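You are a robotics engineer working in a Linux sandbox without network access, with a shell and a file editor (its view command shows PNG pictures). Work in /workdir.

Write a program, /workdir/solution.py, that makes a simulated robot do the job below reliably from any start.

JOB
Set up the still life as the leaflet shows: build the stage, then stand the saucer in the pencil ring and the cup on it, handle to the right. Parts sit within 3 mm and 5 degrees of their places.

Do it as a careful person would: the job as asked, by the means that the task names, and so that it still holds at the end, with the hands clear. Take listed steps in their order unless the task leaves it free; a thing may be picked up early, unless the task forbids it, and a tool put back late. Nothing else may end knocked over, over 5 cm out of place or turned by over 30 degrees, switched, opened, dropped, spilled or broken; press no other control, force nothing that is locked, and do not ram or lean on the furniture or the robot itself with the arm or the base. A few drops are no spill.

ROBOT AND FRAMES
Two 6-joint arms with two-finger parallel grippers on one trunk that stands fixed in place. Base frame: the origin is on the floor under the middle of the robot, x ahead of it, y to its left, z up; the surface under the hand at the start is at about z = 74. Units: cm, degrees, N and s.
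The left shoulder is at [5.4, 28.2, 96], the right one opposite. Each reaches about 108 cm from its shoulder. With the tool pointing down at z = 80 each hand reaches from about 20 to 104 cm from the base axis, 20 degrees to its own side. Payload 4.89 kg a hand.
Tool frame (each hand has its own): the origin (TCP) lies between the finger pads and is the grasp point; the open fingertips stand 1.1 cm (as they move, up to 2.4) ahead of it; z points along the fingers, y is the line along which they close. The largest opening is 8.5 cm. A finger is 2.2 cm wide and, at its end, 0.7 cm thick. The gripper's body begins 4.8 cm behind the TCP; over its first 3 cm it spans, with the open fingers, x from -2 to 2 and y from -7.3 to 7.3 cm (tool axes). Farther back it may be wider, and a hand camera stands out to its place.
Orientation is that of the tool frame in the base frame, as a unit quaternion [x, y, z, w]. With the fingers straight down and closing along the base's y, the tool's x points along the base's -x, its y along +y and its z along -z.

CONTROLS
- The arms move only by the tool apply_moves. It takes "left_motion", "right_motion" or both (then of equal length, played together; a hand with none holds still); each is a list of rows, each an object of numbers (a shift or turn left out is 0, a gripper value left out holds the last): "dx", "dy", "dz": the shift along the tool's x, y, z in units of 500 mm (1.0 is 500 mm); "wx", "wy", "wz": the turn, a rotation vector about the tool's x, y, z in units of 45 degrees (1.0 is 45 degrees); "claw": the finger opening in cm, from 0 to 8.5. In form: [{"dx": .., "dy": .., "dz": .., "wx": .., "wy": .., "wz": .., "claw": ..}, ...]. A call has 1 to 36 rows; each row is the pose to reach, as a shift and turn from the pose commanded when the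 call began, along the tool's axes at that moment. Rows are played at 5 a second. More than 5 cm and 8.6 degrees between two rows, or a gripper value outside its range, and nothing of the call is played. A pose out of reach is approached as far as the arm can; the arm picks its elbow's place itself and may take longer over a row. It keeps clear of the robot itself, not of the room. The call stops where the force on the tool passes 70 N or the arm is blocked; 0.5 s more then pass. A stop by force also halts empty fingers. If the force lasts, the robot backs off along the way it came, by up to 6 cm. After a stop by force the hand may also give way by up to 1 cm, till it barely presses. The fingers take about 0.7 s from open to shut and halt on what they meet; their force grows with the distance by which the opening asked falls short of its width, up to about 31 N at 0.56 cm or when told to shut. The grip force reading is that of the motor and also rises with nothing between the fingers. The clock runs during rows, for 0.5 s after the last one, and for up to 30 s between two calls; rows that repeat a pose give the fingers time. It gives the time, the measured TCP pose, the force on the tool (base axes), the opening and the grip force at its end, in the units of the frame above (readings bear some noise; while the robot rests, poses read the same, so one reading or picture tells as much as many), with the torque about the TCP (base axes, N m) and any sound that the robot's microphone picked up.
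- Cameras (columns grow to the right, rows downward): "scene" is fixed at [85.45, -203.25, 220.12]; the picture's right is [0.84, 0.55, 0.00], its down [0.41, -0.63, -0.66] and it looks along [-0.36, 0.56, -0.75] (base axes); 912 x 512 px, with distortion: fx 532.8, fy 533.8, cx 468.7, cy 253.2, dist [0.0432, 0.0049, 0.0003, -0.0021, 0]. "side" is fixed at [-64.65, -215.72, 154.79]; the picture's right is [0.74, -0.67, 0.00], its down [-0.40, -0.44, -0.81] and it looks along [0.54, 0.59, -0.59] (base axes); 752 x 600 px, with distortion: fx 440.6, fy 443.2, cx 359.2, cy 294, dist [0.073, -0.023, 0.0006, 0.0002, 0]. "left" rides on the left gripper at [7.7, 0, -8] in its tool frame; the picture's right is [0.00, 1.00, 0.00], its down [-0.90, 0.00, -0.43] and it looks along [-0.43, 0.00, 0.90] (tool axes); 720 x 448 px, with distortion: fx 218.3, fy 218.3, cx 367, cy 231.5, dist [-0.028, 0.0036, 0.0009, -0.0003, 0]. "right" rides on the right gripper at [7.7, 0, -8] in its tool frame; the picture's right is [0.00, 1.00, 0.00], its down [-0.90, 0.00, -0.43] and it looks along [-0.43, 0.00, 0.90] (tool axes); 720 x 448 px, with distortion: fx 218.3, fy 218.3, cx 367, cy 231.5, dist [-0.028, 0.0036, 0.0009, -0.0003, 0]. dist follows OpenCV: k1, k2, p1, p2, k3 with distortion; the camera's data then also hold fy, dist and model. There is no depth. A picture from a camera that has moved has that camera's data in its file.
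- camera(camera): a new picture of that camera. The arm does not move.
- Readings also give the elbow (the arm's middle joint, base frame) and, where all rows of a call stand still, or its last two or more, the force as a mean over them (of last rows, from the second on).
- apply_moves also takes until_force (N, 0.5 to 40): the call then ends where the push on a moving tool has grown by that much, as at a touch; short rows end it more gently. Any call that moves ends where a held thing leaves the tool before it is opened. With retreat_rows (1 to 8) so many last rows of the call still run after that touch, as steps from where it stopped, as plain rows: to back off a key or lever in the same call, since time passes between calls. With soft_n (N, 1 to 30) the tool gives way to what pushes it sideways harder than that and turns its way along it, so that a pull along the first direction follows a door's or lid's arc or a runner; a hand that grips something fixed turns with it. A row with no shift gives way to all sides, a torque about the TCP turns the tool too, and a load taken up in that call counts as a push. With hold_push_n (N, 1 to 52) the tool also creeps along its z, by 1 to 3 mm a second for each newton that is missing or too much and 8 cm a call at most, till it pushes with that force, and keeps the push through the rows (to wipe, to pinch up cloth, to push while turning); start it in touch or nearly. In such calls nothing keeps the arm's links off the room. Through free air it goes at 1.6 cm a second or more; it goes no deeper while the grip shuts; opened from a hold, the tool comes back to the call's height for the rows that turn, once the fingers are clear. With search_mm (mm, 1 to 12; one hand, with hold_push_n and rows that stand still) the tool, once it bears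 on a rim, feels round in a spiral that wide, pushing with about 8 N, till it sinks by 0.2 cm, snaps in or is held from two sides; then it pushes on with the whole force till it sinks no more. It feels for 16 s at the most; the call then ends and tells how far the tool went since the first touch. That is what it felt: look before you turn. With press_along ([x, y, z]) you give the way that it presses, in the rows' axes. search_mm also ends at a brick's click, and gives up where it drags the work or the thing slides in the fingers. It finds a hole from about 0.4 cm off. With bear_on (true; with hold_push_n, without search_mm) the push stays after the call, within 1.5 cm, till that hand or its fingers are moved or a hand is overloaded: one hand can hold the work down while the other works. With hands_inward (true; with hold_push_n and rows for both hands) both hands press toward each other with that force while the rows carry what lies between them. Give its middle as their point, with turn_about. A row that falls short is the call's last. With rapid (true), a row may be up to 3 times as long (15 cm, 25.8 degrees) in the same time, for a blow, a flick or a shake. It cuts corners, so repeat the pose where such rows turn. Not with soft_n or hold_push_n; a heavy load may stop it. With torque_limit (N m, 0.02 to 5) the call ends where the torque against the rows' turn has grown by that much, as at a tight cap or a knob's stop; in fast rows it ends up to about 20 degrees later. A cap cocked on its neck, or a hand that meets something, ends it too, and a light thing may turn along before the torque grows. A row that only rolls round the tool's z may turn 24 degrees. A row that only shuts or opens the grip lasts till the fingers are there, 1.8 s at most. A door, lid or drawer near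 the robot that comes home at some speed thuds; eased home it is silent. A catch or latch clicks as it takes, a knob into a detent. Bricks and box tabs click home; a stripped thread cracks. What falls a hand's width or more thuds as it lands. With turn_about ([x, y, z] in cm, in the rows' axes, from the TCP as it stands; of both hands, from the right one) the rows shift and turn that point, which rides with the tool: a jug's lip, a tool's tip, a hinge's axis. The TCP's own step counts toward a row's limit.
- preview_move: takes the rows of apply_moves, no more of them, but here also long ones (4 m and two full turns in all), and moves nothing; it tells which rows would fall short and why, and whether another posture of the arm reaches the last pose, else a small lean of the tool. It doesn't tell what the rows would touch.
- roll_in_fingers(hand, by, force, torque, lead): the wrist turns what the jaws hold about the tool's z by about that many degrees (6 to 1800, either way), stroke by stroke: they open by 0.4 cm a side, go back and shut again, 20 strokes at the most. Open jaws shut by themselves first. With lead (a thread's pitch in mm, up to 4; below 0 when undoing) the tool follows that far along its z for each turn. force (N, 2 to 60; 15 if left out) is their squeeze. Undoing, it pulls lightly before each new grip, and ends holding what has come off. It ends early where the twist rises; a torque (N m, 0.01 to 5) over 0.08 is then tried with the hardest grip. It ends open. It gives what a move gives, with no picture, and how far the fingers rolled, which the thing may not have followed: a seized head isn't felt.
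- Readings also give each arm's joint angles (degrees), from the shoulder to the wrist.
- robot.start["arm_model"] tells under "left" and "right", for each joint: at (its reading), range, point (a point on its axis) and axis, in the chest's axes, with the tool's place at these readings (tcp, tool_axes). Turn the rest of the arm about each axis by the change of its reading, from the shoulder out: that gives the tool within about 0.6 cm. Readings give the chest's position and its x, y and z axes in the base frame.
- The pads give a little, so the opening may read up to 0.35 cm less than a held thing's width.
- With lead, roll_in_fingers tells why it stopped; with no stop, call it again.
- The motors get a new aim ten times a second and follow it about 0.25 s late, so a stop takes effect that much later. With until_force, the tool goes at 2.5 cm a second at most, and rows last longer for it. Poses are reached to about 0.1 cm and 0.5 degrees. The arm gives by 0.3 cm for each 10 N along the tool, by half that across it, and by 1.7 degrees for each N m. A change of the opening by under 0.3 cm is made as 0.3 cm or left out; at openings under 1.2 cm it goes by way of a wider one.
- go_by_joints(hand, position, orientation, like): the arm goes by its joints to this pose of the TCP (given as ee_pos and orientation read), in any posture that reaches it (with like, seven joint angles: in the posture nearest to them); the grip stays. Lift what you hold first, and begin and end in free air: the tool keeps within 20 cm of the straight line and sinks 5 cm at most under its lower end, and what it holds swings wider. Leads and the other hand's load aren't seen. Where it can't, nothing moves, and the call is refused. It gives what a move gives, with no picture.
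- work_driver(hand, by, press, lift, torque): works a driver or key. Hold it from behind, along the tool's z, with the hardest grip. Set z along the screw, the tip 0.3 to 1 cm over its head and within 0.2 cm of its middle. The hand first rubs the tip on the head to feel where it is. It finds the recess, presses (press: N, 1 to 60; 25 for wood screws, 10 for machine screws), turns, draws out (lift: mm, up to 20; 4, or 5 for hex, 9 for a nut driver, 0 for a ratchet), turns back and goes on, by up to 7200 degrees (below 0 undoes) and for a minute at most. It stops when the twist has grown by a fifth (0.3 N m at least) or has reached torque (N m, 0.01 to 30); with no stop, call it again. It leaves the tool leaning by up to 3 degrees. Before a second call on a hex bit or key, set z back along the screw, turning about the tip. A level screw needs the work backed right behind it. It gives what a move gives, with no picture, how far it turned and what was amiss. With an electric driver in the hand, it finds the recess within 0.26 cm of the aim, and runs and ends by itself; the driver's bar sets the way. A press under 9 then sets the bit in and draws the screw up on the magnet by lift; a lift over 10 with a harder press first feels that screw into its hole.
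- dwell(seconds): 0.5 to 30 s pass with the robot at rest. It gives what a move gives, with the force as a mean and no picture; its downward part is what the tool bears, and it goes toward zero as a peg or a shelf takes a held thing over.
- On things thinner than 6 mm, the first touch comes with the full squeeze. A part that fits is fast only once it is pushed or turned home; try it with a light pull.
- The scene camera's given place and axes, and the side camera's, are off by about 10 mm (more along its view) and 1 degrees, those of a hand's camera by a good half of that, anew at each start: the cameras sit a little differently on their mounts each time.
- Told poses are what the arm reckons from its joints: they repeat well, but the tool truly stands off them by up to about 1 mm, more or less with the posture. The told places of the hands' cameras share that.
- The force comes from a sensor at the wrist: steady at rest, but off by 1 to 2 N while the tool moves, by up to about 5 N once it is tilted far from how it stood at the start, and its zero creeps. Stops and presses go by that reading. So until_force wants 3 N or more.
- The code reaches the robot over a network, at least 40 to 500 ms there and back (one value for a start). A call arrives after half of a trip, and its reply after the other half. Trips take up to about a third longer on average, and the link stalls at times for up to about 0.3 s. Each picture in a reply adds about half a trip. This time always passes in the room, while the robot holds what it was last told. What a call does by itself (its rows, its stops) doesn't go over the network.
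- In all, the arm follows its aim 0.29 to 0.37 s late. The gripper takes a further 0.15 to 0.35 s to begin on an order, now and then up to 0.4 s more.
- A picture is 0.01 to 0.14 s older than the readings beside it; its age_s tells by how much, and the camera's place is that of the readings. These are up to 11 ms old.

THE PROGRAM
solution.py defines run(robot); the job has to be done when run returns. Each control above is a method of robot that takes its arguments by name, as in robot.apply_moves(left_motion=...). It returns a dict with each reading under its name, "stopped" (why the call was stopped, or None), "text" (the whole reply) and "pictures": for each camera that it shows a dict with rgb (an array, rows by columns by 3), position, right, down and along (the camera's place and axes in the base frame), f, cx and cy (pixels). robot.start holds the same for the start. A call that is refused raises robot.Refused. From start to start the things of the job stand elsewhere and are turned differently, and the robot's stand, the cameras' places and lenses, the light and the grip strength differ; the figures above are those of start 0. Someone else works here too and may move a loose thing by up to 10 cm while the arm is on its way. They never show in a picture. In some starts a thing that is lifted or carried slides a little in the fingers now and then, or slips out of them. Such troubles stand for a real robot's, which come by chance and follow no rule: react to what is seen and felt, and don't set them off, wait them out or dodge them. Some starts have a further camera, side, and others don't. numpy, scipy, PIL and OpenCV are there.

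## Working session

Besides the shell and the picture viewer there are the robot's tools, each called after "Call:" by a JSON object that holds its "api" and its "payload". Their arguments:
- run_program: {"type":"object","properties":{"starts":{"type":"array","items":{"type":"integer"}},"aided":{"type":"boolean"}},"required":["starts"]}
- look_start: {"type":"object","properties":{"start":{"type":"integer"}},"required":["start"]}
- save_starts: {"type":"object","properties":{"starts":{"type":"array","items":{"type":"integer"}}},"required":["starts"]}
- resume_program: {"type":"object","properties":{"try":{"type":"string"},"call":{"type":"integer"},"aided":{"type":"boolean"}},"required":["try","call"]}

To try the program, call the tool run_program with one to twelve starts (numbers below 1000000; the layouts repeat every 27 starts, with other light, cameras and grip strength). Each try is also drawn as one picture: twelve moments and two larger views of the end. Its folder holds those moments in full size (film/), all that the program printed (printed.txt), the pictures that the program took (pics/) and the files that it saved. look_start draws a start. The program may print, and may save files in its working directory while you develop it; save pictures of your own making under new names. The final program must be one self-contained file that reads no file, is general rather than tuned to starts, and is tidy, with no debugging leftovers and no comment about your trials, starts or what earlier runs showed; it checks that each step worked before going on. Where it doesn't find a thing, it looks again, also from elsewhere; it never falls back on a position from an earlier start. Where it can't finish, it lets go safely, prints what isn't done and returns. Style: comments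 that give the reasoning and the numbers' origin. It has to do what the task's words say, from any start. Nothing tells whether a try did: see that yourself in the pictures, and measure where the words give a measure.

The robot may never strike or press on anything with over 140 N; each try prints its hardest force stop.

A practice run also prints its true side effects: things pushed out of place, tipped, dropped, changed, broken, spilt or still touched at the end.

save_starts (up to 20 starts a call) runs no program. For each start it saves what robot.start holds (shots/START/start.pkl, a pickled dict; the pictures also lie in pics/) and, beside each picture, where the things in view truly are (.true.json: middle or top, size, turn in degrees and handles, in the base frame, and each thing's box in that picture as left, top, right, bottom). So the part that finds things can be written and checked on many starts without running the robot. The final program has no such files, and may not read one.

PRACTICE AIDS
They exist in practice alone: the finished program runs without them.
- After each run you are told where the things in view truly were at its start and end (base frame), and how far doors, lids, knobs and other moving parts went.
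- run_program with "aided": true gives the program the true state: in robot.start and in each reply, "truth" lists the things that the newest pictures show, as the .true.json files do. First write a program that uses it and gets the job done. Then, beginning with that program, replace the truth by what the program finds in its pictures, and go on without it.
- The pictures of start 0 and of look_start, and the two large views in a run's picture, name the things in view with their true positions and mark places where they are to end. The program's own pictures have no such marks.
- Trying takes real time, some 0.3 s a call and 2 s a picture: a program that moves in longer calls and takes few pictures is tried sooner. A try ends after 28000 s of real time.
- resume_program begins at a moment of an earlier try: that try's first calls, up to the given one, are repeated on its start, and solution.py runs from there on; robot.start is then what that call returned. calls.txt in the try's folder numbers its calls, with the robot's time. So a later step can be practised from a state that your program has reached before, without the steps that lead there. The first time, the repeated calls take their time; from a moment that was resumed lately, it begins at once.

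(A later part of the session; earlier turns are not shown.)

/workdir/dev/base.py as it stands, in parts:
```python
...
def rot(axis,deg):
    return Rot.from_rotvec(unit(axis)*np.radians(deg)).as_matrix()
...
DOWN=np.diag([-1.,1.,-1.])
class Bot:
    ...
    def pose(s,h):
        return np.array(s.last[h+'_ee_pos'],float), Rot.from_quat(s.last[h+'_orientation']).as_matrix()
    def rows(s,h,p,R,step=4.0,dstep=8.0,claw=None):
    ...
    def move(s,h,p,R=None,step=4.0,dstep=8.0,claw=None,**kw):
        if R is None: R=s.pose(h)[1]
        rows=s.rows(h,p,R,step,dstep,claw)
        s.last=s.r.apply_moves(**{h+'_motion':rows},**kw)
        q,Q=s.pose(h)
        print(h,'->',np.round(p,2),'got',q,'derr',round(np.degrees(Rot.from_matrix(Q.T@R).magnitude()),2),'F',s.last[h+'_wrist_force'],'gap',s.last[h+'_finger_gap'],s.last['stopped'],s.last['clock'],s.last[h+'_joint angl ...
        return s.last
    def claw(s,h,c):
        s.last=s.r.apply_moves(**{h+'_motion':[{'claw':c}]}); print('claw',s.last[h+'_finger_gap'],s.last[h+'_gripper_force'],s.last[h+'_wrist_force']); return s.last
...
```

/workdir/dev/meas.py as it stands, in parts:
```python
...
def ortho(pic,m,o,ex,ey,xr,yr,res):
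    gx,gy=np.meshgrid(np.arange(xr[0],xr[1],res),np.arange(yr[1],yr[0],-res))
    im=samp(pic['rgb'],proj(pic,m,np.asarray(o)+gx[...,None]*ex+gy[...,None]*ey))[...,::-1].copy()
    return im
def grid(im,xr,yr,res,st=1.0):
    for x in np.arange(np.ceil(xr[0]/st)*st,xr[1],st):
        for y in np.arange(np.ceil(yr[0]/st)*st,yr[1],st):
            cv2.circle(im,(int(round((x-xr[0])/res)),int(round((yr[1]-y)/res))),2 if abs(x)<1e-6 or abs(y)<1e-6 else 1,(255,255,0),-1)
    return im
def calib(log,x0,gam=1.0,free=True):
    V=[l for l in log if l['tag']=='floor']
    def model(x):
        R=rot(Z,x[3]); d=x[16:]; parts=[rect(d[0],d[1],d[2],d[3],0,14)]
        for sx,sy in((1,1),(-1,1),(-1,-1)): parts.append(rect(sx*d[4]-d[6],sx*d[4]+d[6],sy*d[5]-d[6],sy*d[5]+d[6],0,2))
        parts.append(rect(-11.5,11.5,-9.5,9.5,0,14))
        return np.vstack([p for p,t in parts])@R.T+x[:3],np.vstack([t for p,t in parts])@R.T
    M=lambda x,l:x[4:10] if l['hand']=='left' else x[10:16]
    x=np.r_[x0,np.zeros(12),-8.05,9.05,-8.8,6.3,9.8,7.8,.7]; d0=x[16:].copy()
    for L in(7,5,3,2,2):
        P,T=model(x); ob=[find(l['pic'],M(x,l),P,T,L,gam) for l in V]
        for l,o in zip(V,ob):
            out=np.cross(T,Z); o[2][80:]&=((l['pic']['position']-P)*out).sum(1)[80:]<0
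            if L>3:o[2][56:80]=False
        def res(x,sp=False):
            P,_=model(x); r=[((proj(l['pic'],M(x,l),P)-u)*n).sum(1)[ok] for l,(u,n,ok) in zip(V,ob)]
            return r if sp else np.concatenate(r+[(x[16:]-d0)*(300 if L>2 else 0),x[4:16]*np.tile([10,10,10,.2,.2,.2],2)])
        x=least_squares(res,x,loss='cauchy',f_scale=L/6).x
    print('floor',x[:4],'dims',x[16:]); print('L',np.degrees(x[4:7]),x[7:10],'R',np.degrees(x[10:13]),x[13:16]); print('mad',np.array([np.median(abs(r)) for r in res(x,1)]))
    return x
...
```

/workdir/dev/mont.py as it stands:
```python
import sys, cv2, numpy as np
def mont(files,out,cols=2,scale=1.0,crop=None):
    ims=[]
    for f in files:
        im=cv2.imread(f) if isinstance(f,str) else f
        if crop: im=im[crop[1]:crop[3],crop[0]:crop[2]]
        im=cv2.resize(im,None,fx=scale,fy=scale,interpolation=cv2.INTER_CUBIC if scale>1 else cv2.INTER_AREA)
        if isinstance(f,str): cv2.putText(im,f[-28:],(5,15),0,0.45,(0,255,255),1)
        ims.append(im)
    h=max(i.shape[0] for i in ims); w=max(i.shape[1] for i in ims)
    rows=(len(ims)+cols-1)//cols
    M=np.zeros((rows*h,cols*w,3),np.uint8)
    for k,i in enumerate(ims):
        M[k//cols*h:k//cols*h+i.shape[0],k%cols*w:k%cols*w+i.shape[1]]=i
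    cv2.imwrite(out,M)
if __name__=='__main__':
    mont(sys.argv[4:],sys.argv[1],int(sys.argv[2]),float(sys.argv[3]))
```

View /tmp/m.png

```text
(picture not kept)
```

```bash
cd /workdir; python3 - <<'E'
s=open('dev/meas.py').read()
s=s.replace("-8.2,9.8,-8.8,6.2,9.8,7.8,.7]","-8.05,9.05,-8.8,6.3,9.8,7.8,.7]; d0=x[16:].copy()")
s=s.replace("r+[x[4:16]*","r+[(x[16:]-d0)*(300 if L>2 else 0),x[4:16]*")
s=s[:s.index("    from mont import")]
open('dev/meas.py','w').write(s)
E
python3 dev/meas.py; python3 - <<'E'
import sys; sys.path.insert(0,'/workdir/dev')
from meas import *
from mont import mont
log=pickle.load(open('/workdir/runs/005_start0/log.pkl','rb')); x=np.load('/workdir/dev/cal0.npy')
M=lambda l:x[4:10] if l['hand']=='left' else x[10:16]
g=lambda t:[l for l in log if l['tag']==t]
def O(l,o,ex,ey,xr,yr,res,st=.5): return grid(ortho(l['pic'],M(l),o,ex,ey,xr,yr,res),xr,yr,res,st)
R=rot(Z,4); o=np.array([87.97,29.82,77.2])
ims=[O(g('grip')[0],o-1.2*R[:,0],R[:,1],Z,(-2.5,2.5),(-3,18),.025),O(g('grip')[0],o,R[:,1],Z,(-2,2),(12,18),.0125),O(g('pre')[0],o+[0,0,15],R[:,1],R[:,0],(-2,2),(-3,3),.0125)]
l=g('heldfoot')[2]; print([t for t in l['read']['truth'] if 'post' in t['name']])
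R=rot(Z,30); ims.append(O(l,np.array([67.7,-1.3,96.6]),R[:,1],Z,(-2.5,2.5),(-2,5),.0125))
mont(ims,'/tmp/m.png',4)
E
```

```text
floor [ 85.198   4.013  77.268 100.504] dims [-8.029  9.024 -9.494  5.567  9.812  8.022  0.735]
L [ 0.284  0.476 -0.236] [-0.178 -0.278 -0.481] R [-0.038  0.125  0.054] [-0.226 -0.528 -0.161]
mad [0.083 0.14  0.068 0.146 0.125 0.109 0.129 0.099 0.066 0.207 0.121 0.095 0.075]
floor [ 85.913   4.147  77.257 100.437] dims [-8.062  9.05  -8.817  6.314  9.808  7.815  0.711]
L [ 0.265  0.442 -0.188] [-0.162 -0.285 -0.499] R [-0.033  0.121  0.117] [-0.227 -0.524 -0.172]
mad [0.092 0.159 0.123 0.149 0.101 0.132 0.142 0.098 0.081 0.181 0.171 0.088 0.092]
[{'name': 'grooved post', 'centre': [87.1, 43.8, 84.9], 'size': [2.4, 2.4, 18.4], 'yaw': -86.0, 'tilt': 0, 'foot_top_z': [75.7, 94.1]}, {'name': 'grooved post', 'centre': [87.5, 36.8, 84.9], 'size': [2.4, 2.4, 18.4], 'yaw': -86.0, 'tilt': 0, 'foot_top_z': [75.7, 94.1]}, {'name': 'grooved post', 'centre': [66.6, -1.5, 105.6], 'size': [2.4, 2.4, 18.4], 'yaw': -60.0, 'tilt': 21, 'foot_top_z': [96.5, 114.7]}]
```

View /tmp/m.png

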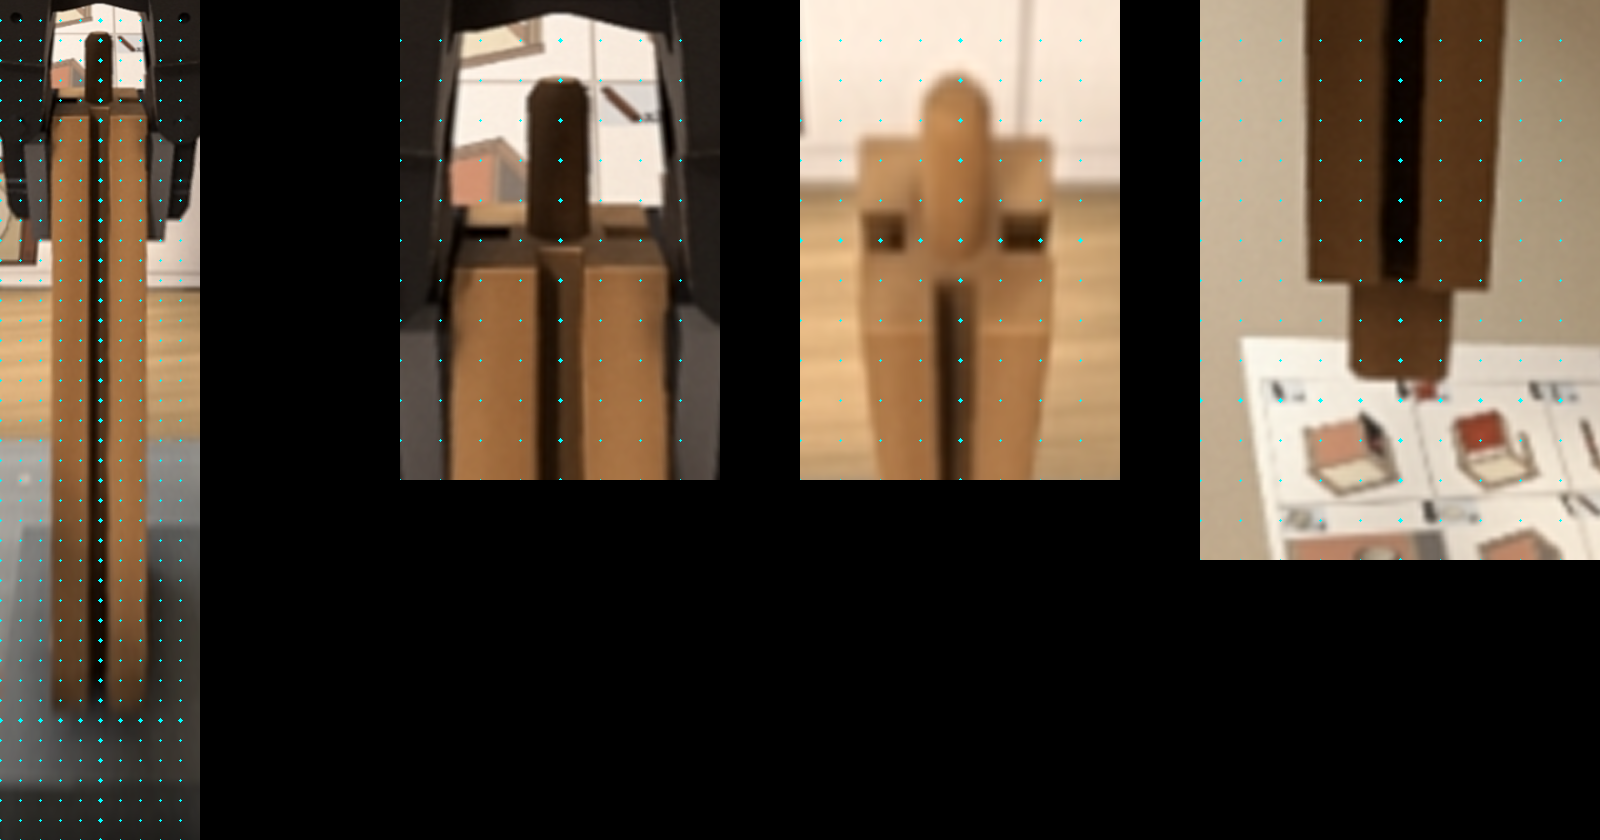

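```bash
cd /workdir; cat > dev/m0.py <<'E'
import sys; sys.path.insert(0,'/workdir/dev')
from meas import *
from mont import mont
log=pickle.load(open('/workdir/runs/005_start0/log.pkl','rb')); x=np.load('/workdir/dev/cal0.npy')
M=lambda l:x[4:10] if l['hand']=='left' else x[10:16]
g=lambda t:[l for l in log if l['tag']==t]
def O(l,o,ex,ey,xr,yr,res,st=.5): return grid(ortho(l['pic'],M(l),o,ex,ey,xr,yr,res),xr,yr,res,st)
def load(f):
    p=json.load(open(f+'.json')); p={k:np.array(v) if isinstance(v,list) else v for k,v in p.items()}; p['rgb']=cv2.imread(f+'.png')[...,::-1].copy()
    return dict(pic=p,hand=f.split('_')[-1])
E
python3 - <<'E'
import sys; sys.path.insert(0,'/workdir/dev')
from m0 import *
S=np.array([66.8,-18.3,75.2]); R=rot(Z,-67); C=np.array([84.9,-36.4,75.2])-1.3*R[:,0]
ims=[O(g('saucer')[4],S,Y,Z,(-7,7),(-1.5,3.5),.02),O(g('cup')[0],C,Y,Z,(-7,7),(-1,6.5),.02),
O(g('saucer')[0],S+2.05*Z,Y,X,(-7,7),(-6.5,6.5),.02),O(g('cup')[4],C+5.15*Z,R[:,0],R[:,1],(-5,7),(-4,4),.02),
O(g('cup')[1],C,R[:,0],Z,(-5,7),(-2,8),.02),O(g('cup')[2],C,R[:,0],Z,(-5,7),(-2,8),.02)]
mont([np.vstack([ims[0],ims[2]]),np.vstack([ims[1][:,:600],ims[3],ims[4]])],'/tmp/m.png',2)
E
```

```text
(no output)
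```

View /tmp/m.png

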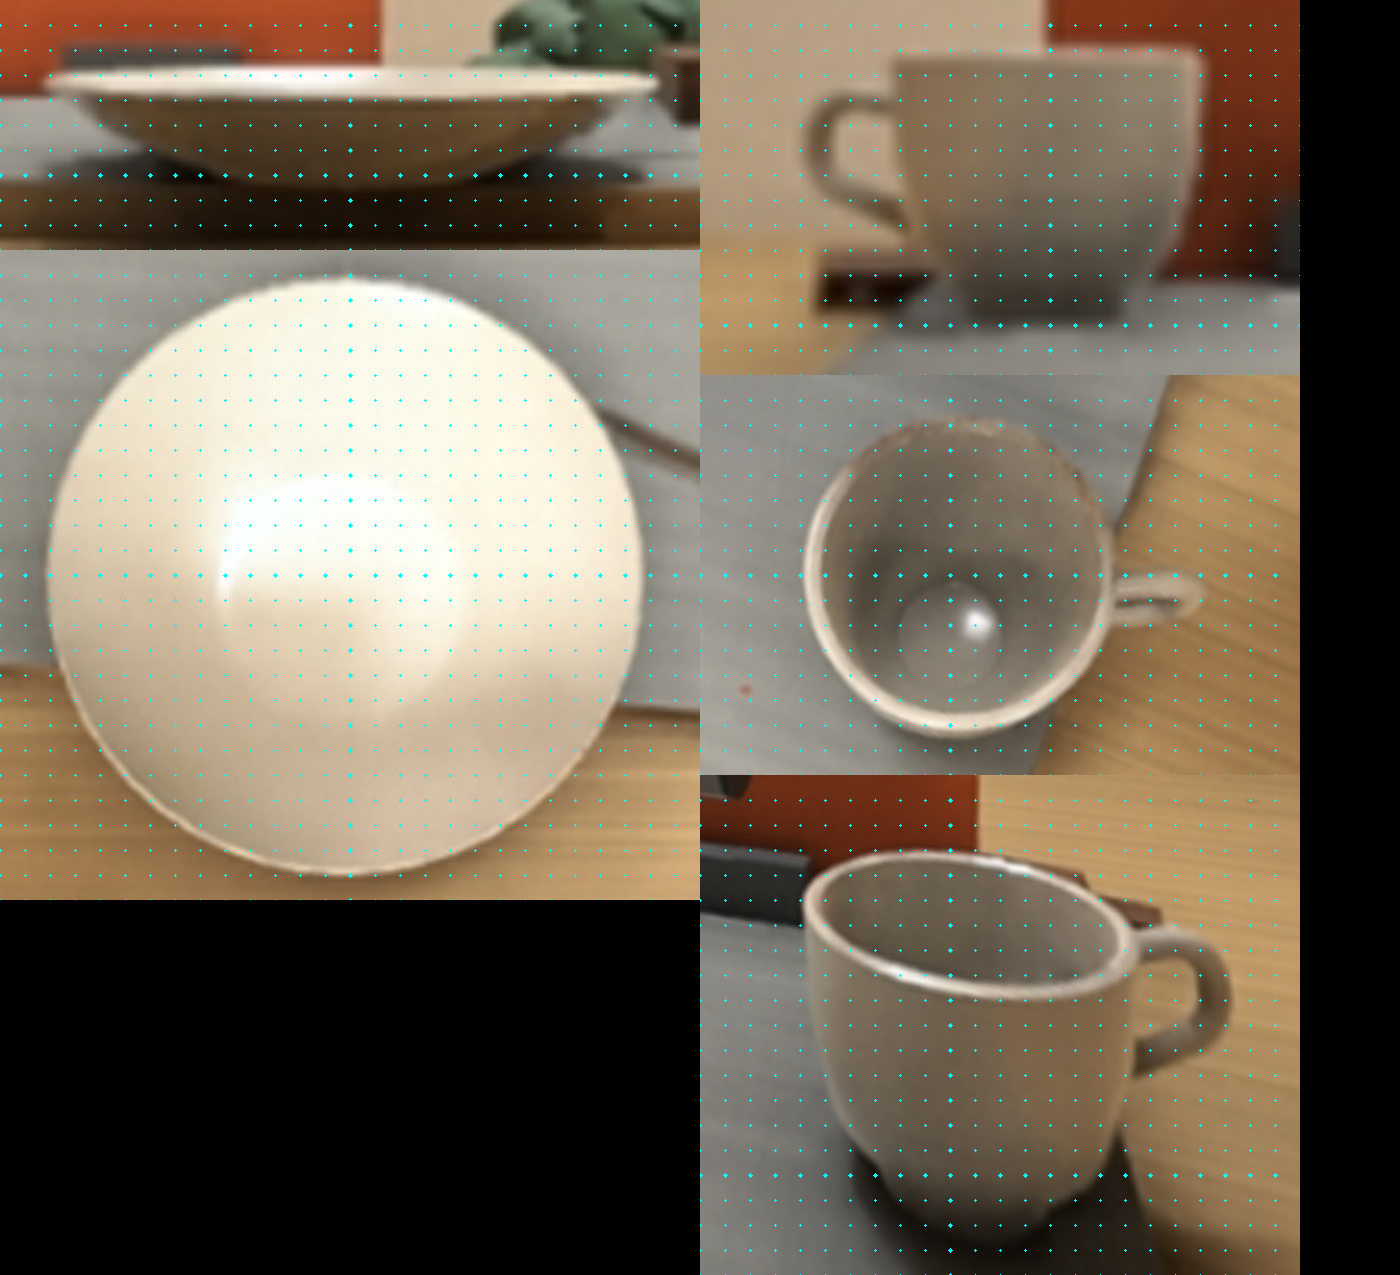

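```bash
cd /workdir; python3 - <<'E'
import sys; sys.path.insert(0,'/workdir/dev')
from m0 import *
R=rot(Z,38); a=O(load('runs/003_start0/pics/025_left'),[71.2,33.9,76.6],R[:,0],R[:,1],(-12,12),(-2.2,2.2),.016)
R=rot(Z,80); b=O(load('runs/004_start0/pics/049_right'),[101.6,-30.3,75.4],R[:,0],R[:,1],(-12,12),(-2,2),.016)
R=rot(Z,-86.35); B=np.array([79.7,4.2,77.3])
c=O(g('posts')[0],B,R[:,0],R[:,1],(-44,-14),(-14,16),.04,1)
d=O(g('cup')[4],B,R[:,0],R[:,1],(18,42),(6,18),.032,1)
l=g('held')[0]; p=np.array(l['read']['left_ee_pos']); T=Rot.from_quat(l['read']['left_orientation']).as_matrix()
l2=g('floor')[5]; p2=np.array(l2['read']['left_ee_pos']); T2=Rot.from_quat(l2['read']['left_orientation']).as_matrix()
e=np.hstack([O(l,p+1.1*T[:,0],T[:,1],T[:,2],(-4,4),(-5,3),8/375,.5),O(l2,p2+1.1*T2[:,0],T2[:,1],T2[:,2],(1,9),(-5,3),8/375,.5)])
cv2.imwrite('/tmp/m.png',np.vstack([a,b,np.hstack([c,np.vstack([d,e])])]))
E
```

```text
(no output)
```

View /tmp/m.png

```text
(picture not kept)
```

```bash
cd /workdir; cat dev/base.py > solution.py; cat >> solution.py <<'E'
def run(robot):
    b=Bot(robot)
    def tr():
        r=robot.camera(camera='left'); print('   ',[(t['name'][:9],t['centre'],t['yaw'],t['tilt']) for t in r['truth'] if 'floor' in t['name'] or 'post' in t['name'] and t['centre'][1]<25], r.get('left_ft_torque'))
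    def snd(): print('    ',b.last['left_ft_torque'],[l for l in b.last['text'].split('\n') if not l.startswith(('left','right','chest','clock'))])
    b.move('right',[55,-45,108],DOWN)
    R=rot(Z,3.7)@DOWN
    b.move('left',[87.97,29.8,101],R,claw=4)
    b.move('left',[87.97,29.8,90.7],R,step=2)
    b.move('left',[87.97,29.8,90.7],R,step=2)
    b.claw('left',0)
    b.move('left',[87.97,29.8,95],R,step=1)
    b.move('left',[85,29.8,108],R)
    b.move('left',[72,5,109],R)
    c=np.array([85.913,4.147,0]); s=np.array([-9.8,7.8,0])
    def at(c,yaw,z): return c+rot(Z,yaw)@s+z*Z, rot(Z,yaw)@DOWN
    b.move('left',*at(c,100.44,94)); b.move('left',*at(c,100.44,92.8),step=.5); b.move('left',*at(c,100.44,92.6)); tr()
    for z in (92.2,91.9,91.5,91,90.7,90.5):
        b.move('left',*at(c,100.44,z),step=.1,until_force=10); snd()
    tr()
    b.move('left',b.pose('left')[0]-.5*Z,step=.1); snd()
    b.move('left',b.pose('left')[0]+.8*Z,step=.1); snd()
    b.move('left',b.pose('left')[0]+.5*Z,step=.1); snd(); tr()
    b.move('left',*at(c,100.44,90.65),step=.1); snd()
    c2=np.array([81,4.,0])
    b.move('left',*at(c2,100.44,90.65),step=.5); snd(); tr()
    yaw=100.44
    for k in range(4):
        p0,R0=at(c2,yaw,90.65); rows=[]
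        for i in range(16):
            yaw-=3; p,R=at(c2,yaw,90.65)
            rows.append(dict(zip(('dx','dy','dz','wx','wy','wz'),map(float,list(R0.T@(p-p0)/50)+list(np.degrees(Rot.from_matrix(R0.T@R).as_rotvec())/45)))))
        b.last=robot.apply_moves(left_motion=rows); print(yaw,b.last['left_wrist_force'],b.last['left_finger_gap'],b.last['stopped']); snd(); tr()
    b.move('left',*at(np.array([75,4.,0]),yaw,90.65),step=.5); snd(); tr()
    b.claw('left',4.5); tr()
    b.move('left',b.pose('left')[0]+8*Z); tr()
E
```

```text
(no output)
```

Call:
{"api": "run_program", "payload": {"starts": [0], "aided": true}}

```text
start 0: the program ran to its end; ended at 69 s after 40 calls; force stops 0; side effects: none; picture: runs/006_start0/film.png
truly, at the start (base frame, cm): stage floor middle [85.9, 4.2, 76.2], turned 100.0 degrees; grooved post middle [87.1, 43.8, 84.9], turned -86.0 degrees; grooved post middle [87.5, 36.8, 84.9], turned -86.0 degrees; grooved post middle [88.0, 29.8, 84.9], turned -86.0 degrees; orange back panel middle [94.4, -25.9, 82.6], turned -86.0 degrees; black side panel middle [73.4, 23.5, 82.6], turned 4.0 degrees; long cap rail middle [101.1, -30.1, 75.2], turned 80.0 degrees; short cap rail middle [71.2, 33.9, 75.9], turned -52.0 degrees; small saucer middle [66.8, -18.3, 76.2], turned -82.0 degrees; small coffee cup middle [84.9, -36.4, 77.8], turned -67.0 degrees; still life work board middle [79.7, 4.2, 75.7], turned -86.0 degrees
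truly, at the end (base frame, cm): stage floor middle [75.6, 3.7, 76.2], turned -90.0 degrees; grooved post middle [87.1, 43.8, 84.9], turned -86.0 degrees; grooved post middle [87.5, 36.8, 84.9], turned -86.0 degrees; grooved post middle [83.4, 13.5, 84.9], turned 179.0 degrees; orange back panel middle [94.4, -25.9, 82.6], turned -86.0 degrees; black side panel middle [73.4, 23.5, 82.6], turned 4.0 degrees; long cap rail middle [101.1, -30.2, 75.2], turned 80.0 degrees; short cap rail middle [71.2, 33.9, 75.9], turned -52.0 degrees; small saucer middle [66.8, -18.3, 76.2], turned -82.0 degrees; small coffee cup middle [84.9, -36.4, 77.8], turned -67.0 degrees; still life work board middle [79.6, 4.2, 75.7], turned -86.0 degrees; green painting t-shirt middle [111.2, 1.2, 78.4], its own corners (two of the hem, then the upper outer ends) [[101.8, 0.4, 74.3], [112.2, 3.1, 74.2], [103.1, -11.7, 75.2], [104.3, 7.2, 74.1]], the middle of its top edge [122.2, -2.0, 74.4], 12% lying open; still life leaflet middle [112.3, 33.3, 87.3], turned -86.0 degrees
, 0.0, 24.2, 89.0, 90.3, 125.2]
     [-0.01, 0.11, 0.01] []
    [('stage flo', [85.9, 4.2, 76.2], 100.0, 0), ('grooved p', [79.9, -6.8, 84.9], 10.0, 0)] None
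left -> [79.95 -6.89 90.12] got [79.98 -6.89 90.62] derr 0.11 F [-0.1, 0.1, 11.7] gap 2.41 None 33.3 [24.8, 64.9, 0.0, 23.9, 88.8, 90.1, 125.1]
     [0.06, 0.03, 0.01] []
left -> [79.98 -6.89 91.42] got [80.03 -6.9  90.72] derr 0.26 F [0.4, 0.6, 0.2] gap 2.41 None 35.7 [24.7, 65.1, 0.0, 23.3, 88.3, 89.9, 125.0]
     [-0.07, 0.01, 0.01] []
left -> [80.03 -6.9  91.22] got [80.03 -6.83 91.24] derr 0.16 F [0.7, 0.2, -0.7] gap 2.41 None 37.8 [24.7, 65.0, 0.0, 22.8, 87.7, 89.8, 125.0]
     [-0.06, -0.1, 0.01] []
    [('stage flo', [85.9, 4.2, 76.2], 100.0, 0), ('grooved p', [80.0, -6.8, 85.5], 10.0, 0)] None
left -> [80.02 -6.9  90.65] got [79.98 -6.95 90.65] derr 0.37 F [0.5, 0.7, -0.4] gap 2.41 None 40.1 [24.9, 64.9, 0.0, 24.0, 88.9, 90.3, 125.2]
     [-0.06, 0.11, 0.01] []
left -> [75.1  -7.05 90.65] got [75.2  -7.06 90.73] derr 0.4 F [3.0, 0.9, -0.1] gap 2.41 None 43.0 [26.2, 55.0, 0.0, 43.1, 98.4, 90.0, 126.5]
     [0.01, -0.09, -0.22] []
    [('stage flo', [81.5, 3.8, 76.2], 99.0, 0), ('grooved p', [75.2, -7.0, 85.0], 10.0, 1)] None
52.44 [0.3, -1.1, 0.5] 2.45 None
     [-0.05, 0.17, 0.25] []
    [('stage flo', [80.8, 4.6, 76.2], 55.0, 0), ('grooved p', [68.8, 1.0, 85.0], -36.0, 0)] None
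4.439999999999998 [-0.5, -1.7, -0.2] 2.45 None
     [0.03, -0.09, 0.23] []
    [('stage flo', [81.3, 4.5, 76.2], 7.0, 0), ('grooved p', [70.5, 11.0, 85.0], -84.0, 0)] None
-43.56 [0.8, 0.1, -0.1] 2.45 None
     [0.0, 0.15, 0.42] []
    [('stage flo', [81.6, 4.1, 76.2], -40.0, 0), ('grooved p', [79.2, 16.4, 85.0], -132.0, 0)] None
-91.56 [-0.9, 0.4, 1.9] 2.45 None
     [-0.07, 0.02, 0.44] []
    [('stage flo', [81.5, 3.6, 76.2], -88.0, 0), ('grooved p', [89.0, 13.6, 85.0], 180.0, 0)] None
left -> [83.06 13.58 90.65] got [83.24 13.58 90.66] derr 0.63 F [4.2, -0.1, 2.7] gap 2.45 None 63.8 [10.8, 50.2, 0.0, 52.3, 103.0, 89.8, -80.7]
     [0.01, -0.24, 0.27] []
    [('stage flo', [75.6, 3.7, 76.2], -90.0, 0), ('grooved p', [83.3, 13.5, 84.9], 179.0, 1)] None
claw 4.54 0.1 [0.3, 0.1, 0.4]
    [('stage flo', [75.6, 3.7, 76.2], -90.0, 0), ('grooved p', [83.4, 13.5, 84.9], 179.0, 0)] None
left -> [83.25 13.58 98.65] got [83.15 13.58 98.57] derr 0.69 F [0.3, 0.5, -0.1] gap 4.54 None 68.2 [10.8, 48.6, 0.0, 43.3, 92.0, 89.9, -81.2]
    [('stage flo', [75.6, 3.7, 76.2], -90.0, 0), ('grooved p', [83.4, 13.5, 84.9], 179.0, 0)] None
```

```bash
cd /workdir; sed -n 3,36p runs/006_start0/printed.txt | sed -E 's/\[[-0-9., ]*\]$//' | cut -c1-210
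```

```text
left -> [87.97 29.8  90.7 ] got [88.06 29.84 90.72] derr 0.26 F [0.7, 0.1, 0.4] gap 3.96 None 6.1 
left -> [87.97 29.8  90.7 ] got [87.99 29.78 90.73] derr 0.33 F [0.3, -0.1, 0.4] gap 3.96 None 7.1 
claw 2.41 30.9 
left -> [87.97 29.8  95.  ] got [87.96 29.77 95.01] derr 0.17 F [-0.1, -0.1, -1.0] gap 2.41 None 10.4 
left -> [ 85.   29.8 108. ] got [ 85.07  29.78 108.11] derr 0.17 F [0.1, 0.5, -0.2] gap 2.41 None 12.3 
left -> [ 72   5 109] got [ 72.08   4.93 108.86] derr 0.23 F [1.1, 0.1, -0.4] gap 2.41 None 14.7 
left -> [80.02 -6.9  94.  ] got [80.07 -6.79 94.02] derr 0.13 F [0.7, -0.2, -0.2] gap 2.41 None 18.1 
left -> [80.02 -6.9  92.8 ] got [80.02 -6.93 92.77] derr 0.38 F [0.3, 0.2, -0.2] gap 2.41 None 19.6 
left -> [80.02 -6.9  92.6 ] got [80.05 -6.92 92.66] derr 0.18 F [0.3, 0.0, 0.1] gap 2.41 None 20.6 
    [('stage flo', [85.9, 4.2, 76.2], 100.0, 0), ('grooved p', [80.0, -6.9, 86.9], 10.0, 0)] None
left -> [80.02 -6.9  92.2 ] got [79.99 -6.85 92.16] derr 0.18 F [-0.3, 0.3, -0.2] gap 2.41 None 22.8 
     [-0.07, -0.05, 0.02] 
left -> [80.02 -6.9  91.9 ] got [80.08 -6.89 92.  ] derr 0.36 F [0.6, 0.3, 1.3] gap 2.41 None 24.2 
     [0.02, -0.05, 0.01] 
left -> [80.02 -6.9  91.5 ] got [80.04 -6.94 91.37] derr 0.18 F [0.5, 0.5, -0.7] gap 2.41 None 26.2 
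     [-0.04, 0.0, 0.02] 
left -> [80.02 -6.9  91.  ] got [80.02 -6.9  90.98] derr 0.18 F [0.7, 0.0, 0.9] gap 2.41 None 27.9 
     [0.02, -0.01, 0.02] 
left -> [80.02 -6.9  90.7 ] got [79.96 -6.94 90.77] derr 0.36 F [1.0, -0.8, 1.0] gap 2.41 None 29.5 
     [-0.08, -0.06, 0.01] 
left -> [80.02 -6.9  90.5 ] got [79.95 -6.89 90.62] derr 0.27 F [0.7, -0.3, 2.8] gap 2.41 None 31.0 
     [-0.01, 0.11, 0.01] 
    [('stage flo', [85.9, 4.2, 76.2], 100.0, 0), ('grooved p', [79.9, -6.8, 84.9], 10.0, 0)] None
left -> [79.95 -6.89 90.12] got [79.98 -6.89 90.62] derr 0.11 F [-0.1, 0.1, 11.7] gap 2.41 None 33.3 
     [0.06, 0.03, 0.01] 
left -> [79.98 -6.89 91.42] got [80.03 -6.9  90.72] derr 0.26 F [0.4, 0.6, 0.2] gap 2.41 None 35.7 
     [-0.07, 0.01, 0.01] 
left -> [80.03 -6.9  91.22] got [80.03 -6.83 91.24] derr 0.16 F [0.7, 0.2, -0.7] gap 2.41 None 37.8 
     [-0.06, -0.1, 0.01] 
    [('stage flo', [85.9, 4.2, 76.2], 100.0, 0), ('grooved p', [80.0, -6.8, 85.5], 10.0, 0)] None
left -> [80.02 -6.9  90.65] got [79.98 -6.95 90.65] derr 0.37 F [0.5, 0.7, -0.4] gap 2.41 None 40.1 
     [-0.06, 0.11, 0.01] 
left -> [75.1  -7.05 90.65] got [75.2  -7.06 90.73] derr 0.4 F [3.0, 0.9, -0.1] gap 2.41 None 43.0 
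     [0.01, -0.09, -0.22] 
```

```bash
cd /workdir; cat dev/base.py > solution.py; cat >> solution.py <<'E'
def run(robot):
    np.set_printoptions(precision=2,suppress=True,linewidth=200)
    b=Bot(robot)
    b.move('left',[75,10,105],DOWN)
    p,R=b.pose('left')
    def go(d,n=1,w=(0,0,0),**kw):
        nonlocal p,R
        d=np.array(d,float); w=np.array(w,float)
        rows=[dict(zip(('dx','dy','dz','wx','wy','wz'),map(float,list(d*k/n/50)+list(w*k/n/45)))) for k in range(1,n+1)]
        b.last=robot.apply_moves(left_motion=rows,**kw); p=p+R@d; R=R@Rot.from_rotvec(np.radians(w)).as_matrix()
        q,Q=b.pose('left'); print(d,w,n,kw,'err',q-p,np.degrees(Rot.from_matrix(Q@R.T).as_rotvec()),b.last['left_wrist_force'])
    def dw():
        b.last=robot.dwell(seconds=.5); q,Q=b.pose('left'); print('dwell err',q-p,np.degrees(Rot.from_matrix(Q@R.T).as_rotvec()),b.last['left_wrist_force'])
    dw();dw()
    for i in range(3): go([0,0,0])
    for s in (.01,.03,.1,.3,1):
        for i in range(5): go([0,0,s])
        dw()
    for i in range(5): go([0,.04,0])
    for i in range(5): go([0,-.04,0])
    for i in range(4): go([0,0,.1],3,until_force=5)
    for i in range(4): go([0,0,.1],3,soft_n=3)
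    for i in range(4): go([0,0,0],1,w=(.2,0,0))
E
```

```text
(no output)
```

Call:
{"api": "run_program", "payload": {"starts": [0], "aided": true}}

```text
start 0: the program ran to its end; ended at 66 s after 58 calls; force stops 0; side effects: none; picture: runs/007_start0/film.png
truly, at the start (base frame, cm): stage floor middle [85.9, 4.2, 76.2], turned 100.0 degrees; grooved post middle [87.1, 43.8, 84.9], turned -86.0 degrees; grooved post middle [87.5, 36.8, 84.9], turned -86.0 degrees; grooved post middle [88.0, 29.8, 84.9], turned -86.0 degrees; orange back panel middle [94.4, -25.9, 82.6], turned -86.0 degrees; black side panel middle [73.4, 23.5, 82.6], turned 4.0 degrees; long cap rail middle [101.1, -30.1, 75.2], turned 80.0 degrees; short cap rail middle [71.2, 33.9, 75.9], turned -52.0 degrees; small saucer middle [66.8, -18.3, 76.2], turned -82.0 degrees; small coffee cup middle [84.9, -36.4, 77.8], turned -67.0 degrees; still life work board middle [79.7, 4.2, 75.7], turned -86.0 degrees
truly, at the end (base frame, cm): stage floor middle [85.9, 4.2, 76.2], turned 100.0 degrees; grooved post middle [87.1, 43.8, 84.9], turned -86.0 degrees; grooved post middle [87.5, 36.8, 84.9], turned -86.0 degrees; grooved post middle [88.0, 29.8, 84.9], turned -86.0 degrees; orange back panel middle [94.4, -25.9, 82.6], turned -86.0 degrees; black side panel middle [73.4, 23.5, 82.6], turned 4.0 degrees; long cap rail middle [101.1, -30.1, 75.2], turned 80.0 degrees; short cap rail middle [71.2, 33.9, 75.9], turned -52.0 degrees; small saucer middle [66.8, -18.3, 76.2], turned -82.0 degrees; small coffee cup middle [84.9, -36.4, 77.8], turned -67.0 degrees; still life work board middle [79.7, 4.2, 75.7], turned -86.0 degrees; green painting t-shirt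 middle [111.2, 1.2, 78.4], its own corners (two of the hem, then the upper outer ends) [[101.8, 0.4, 74.3], [112.2, 3.1, 74.2], [103.1, -11.7, 75.2], [104.3, 7.2, 74.1]], the middle of its top edge [122.2, -2.0, 74.4], 12% lying open
0.  ] [0. 0. 0.] [0.2, 0.5, 0.2]
[0. 0. 1.] [0. 0. 0.] 1 {} err [0.01 0.06 0.06] [0. 0. 0.] [0.5, 0.2, 0.0]
[0. 0. 1.] [0. 0. 0.] 1 {} err [0.03 0.04 0.05] [0. 0. 0.] [0.5, 0.7, 0.9]
[0. 0. 1.] [0. 0. 0.] 1 {} err [0.02 0.04 0.02] [0. 0. 0.] [0.3, -0.5, 0.3]
[0. 0. 1.] [0. 0. 0.] 1 {} err [-0.    0.05  0.06] [0. 0. 0.] [0.6, 0.3, 0.1]
dwell err [0.01 0.04 0.07] [-0.11 -0.   -0.  ] [0.1, 0.4, 0.1]
[0.   0.04 0.  ] [0. 0. 0.] 1 {} err [0.03 0.09 0.09] [-0.11 -0.   -0.  ] [0.6, -0.2, 0.1]
[0.   0.04 0.  ] [0. 0. 0.] 1 {} err [0.05 0.06 0.06] [-0.11 -0.   -0.  ] [0.3, 0.0, 0.3]
[0.   0.04 0.  ] [0. 0. 0.] 1 {} err [-0.    0.1   0.06] [-0.11 -0.   -0.  ] [0.8, -0.4, -0.6]
[0.   0.04 0.  ] [0. 0. 0.] 1 {} err [-0.    0.06  0.06] [-0.11 -0.   -0.  ] [0.8, -0.4, -0.6]
[0.   0.04 0.  ] [0. 0. 0.] 1 {} err [-0.    0.02  0.07] [-0.11 -0.   -0.  ] [1.0, -0.1, -0.5]
[ 0.   -0.04  0.  ] [0. 0. 0.] 1 {} err [-0.    0.06  0.06] [-0.11 -0.   -0.  ] [0.8, -0.5, -0.5]
[ 0.   -0.04  0.  ] [0. 0. 0.] 1 {} err [-0.    0.1   0.06] [-0.11 -0.   -0.  ] [0.7, -0.5, -0.3]
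[ 0.   -0.04  0.  ] [0. 0. 0.] 1 {} err [0.04 0.04 0.07] [0. 0. 0.] [0.7, -0.6, -0.1]
[ 0.   -0.04  0.  ] [0. 0. 0.] 1 {} err [0.04 0.08 0.06] [-0.11 -0.   -0.  ] [0.5, -0.5, 0.1]
[ 0.   -0.04  0.  ] [0. 0. 0.] 1 {} err [0.04 0.12 0.06] [-0.11 -0.   -0.  ] [0.5, -0.5, 0.2]
[0.  0.  0.1] [0. 0. 0.] 3 {'until_force': 5} err [-0.04  0.08  0.06] [-0.11 -0.   -0.  ] [0.1, 0.4, 0.4]
[0.  0.  0.1] [0. 0. 0.] 3 {'until_force': 5} err [-0.03  0.07  0.05] [-0.11 -0.   -0.  ] [-0.1, 0.3, 0.6]
[0.  0.  0.1] [0. 0. 0.] 3 {'until_force': 5} err [-0.04  0.07  0.05] [-0.11 -0.   -0.  ] [0.5, 0.0, 0.8]
[0.  0.  0.1] [0. 0. 0.] 3 {'until_force': 5} err [-0.03  0.08  0.05] [-0.11 -0.   -0.  ] [0.3, 0.0, 0.3]
[0.  0.  0.1] [0. 0. 0.] 3 {'soft_n': 3} err [-0.06  0.08  0.05] [-0.11 -0.   -0.  ] [0.4, 0.0, -0.2]
[0.  0.  0.1] [0. 0. 0.] 3 {'soft_n': 3} err [0.04 0.14 0.04] [-0.11 -0.   -0.  ] [0.2, 0.6, 0.0]
[0.  0.  0.1] [0. 0. 0.] 3 {'soft_n': 3} err [0.05 0.12 0.06] [-0.11 -0.   -0.  ] [0.4, 0.4, -0.2]
[0.  0.  0.1] [0. 0. 0.] 3 {'soft_n': 3} err [0.03 0.12 0.06] [-0.11 -0.   -0.  ] [0.8, 0.3, 0.0]
[0. 0. 0.] [0.2 0.  0. ] 1 {} err [0.03 0.12 0.06] [0.09 0.   0.  ] [0.9, 0.3, 0.0]
[0. 0. 0.] [0.2 0.  0. ] 1 {} err [0.03 0.12 0.06] [0.29 0.   0.  ] [0.8, 0.4, -0.1]
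[0. 0. 0.] [0.2 0.  0. ] 1 {} err [0.02 0.11 0.06] [-0.09  0.11 -0.  ] [0.1, 0.2, 0.0]
[0. 0. 0.] [0.2 0.  0. ] 1 {} err [0.01 0.1  0.06] [0.11 0.11 0.  ] [-0.1, 0.0, -0.1]
```

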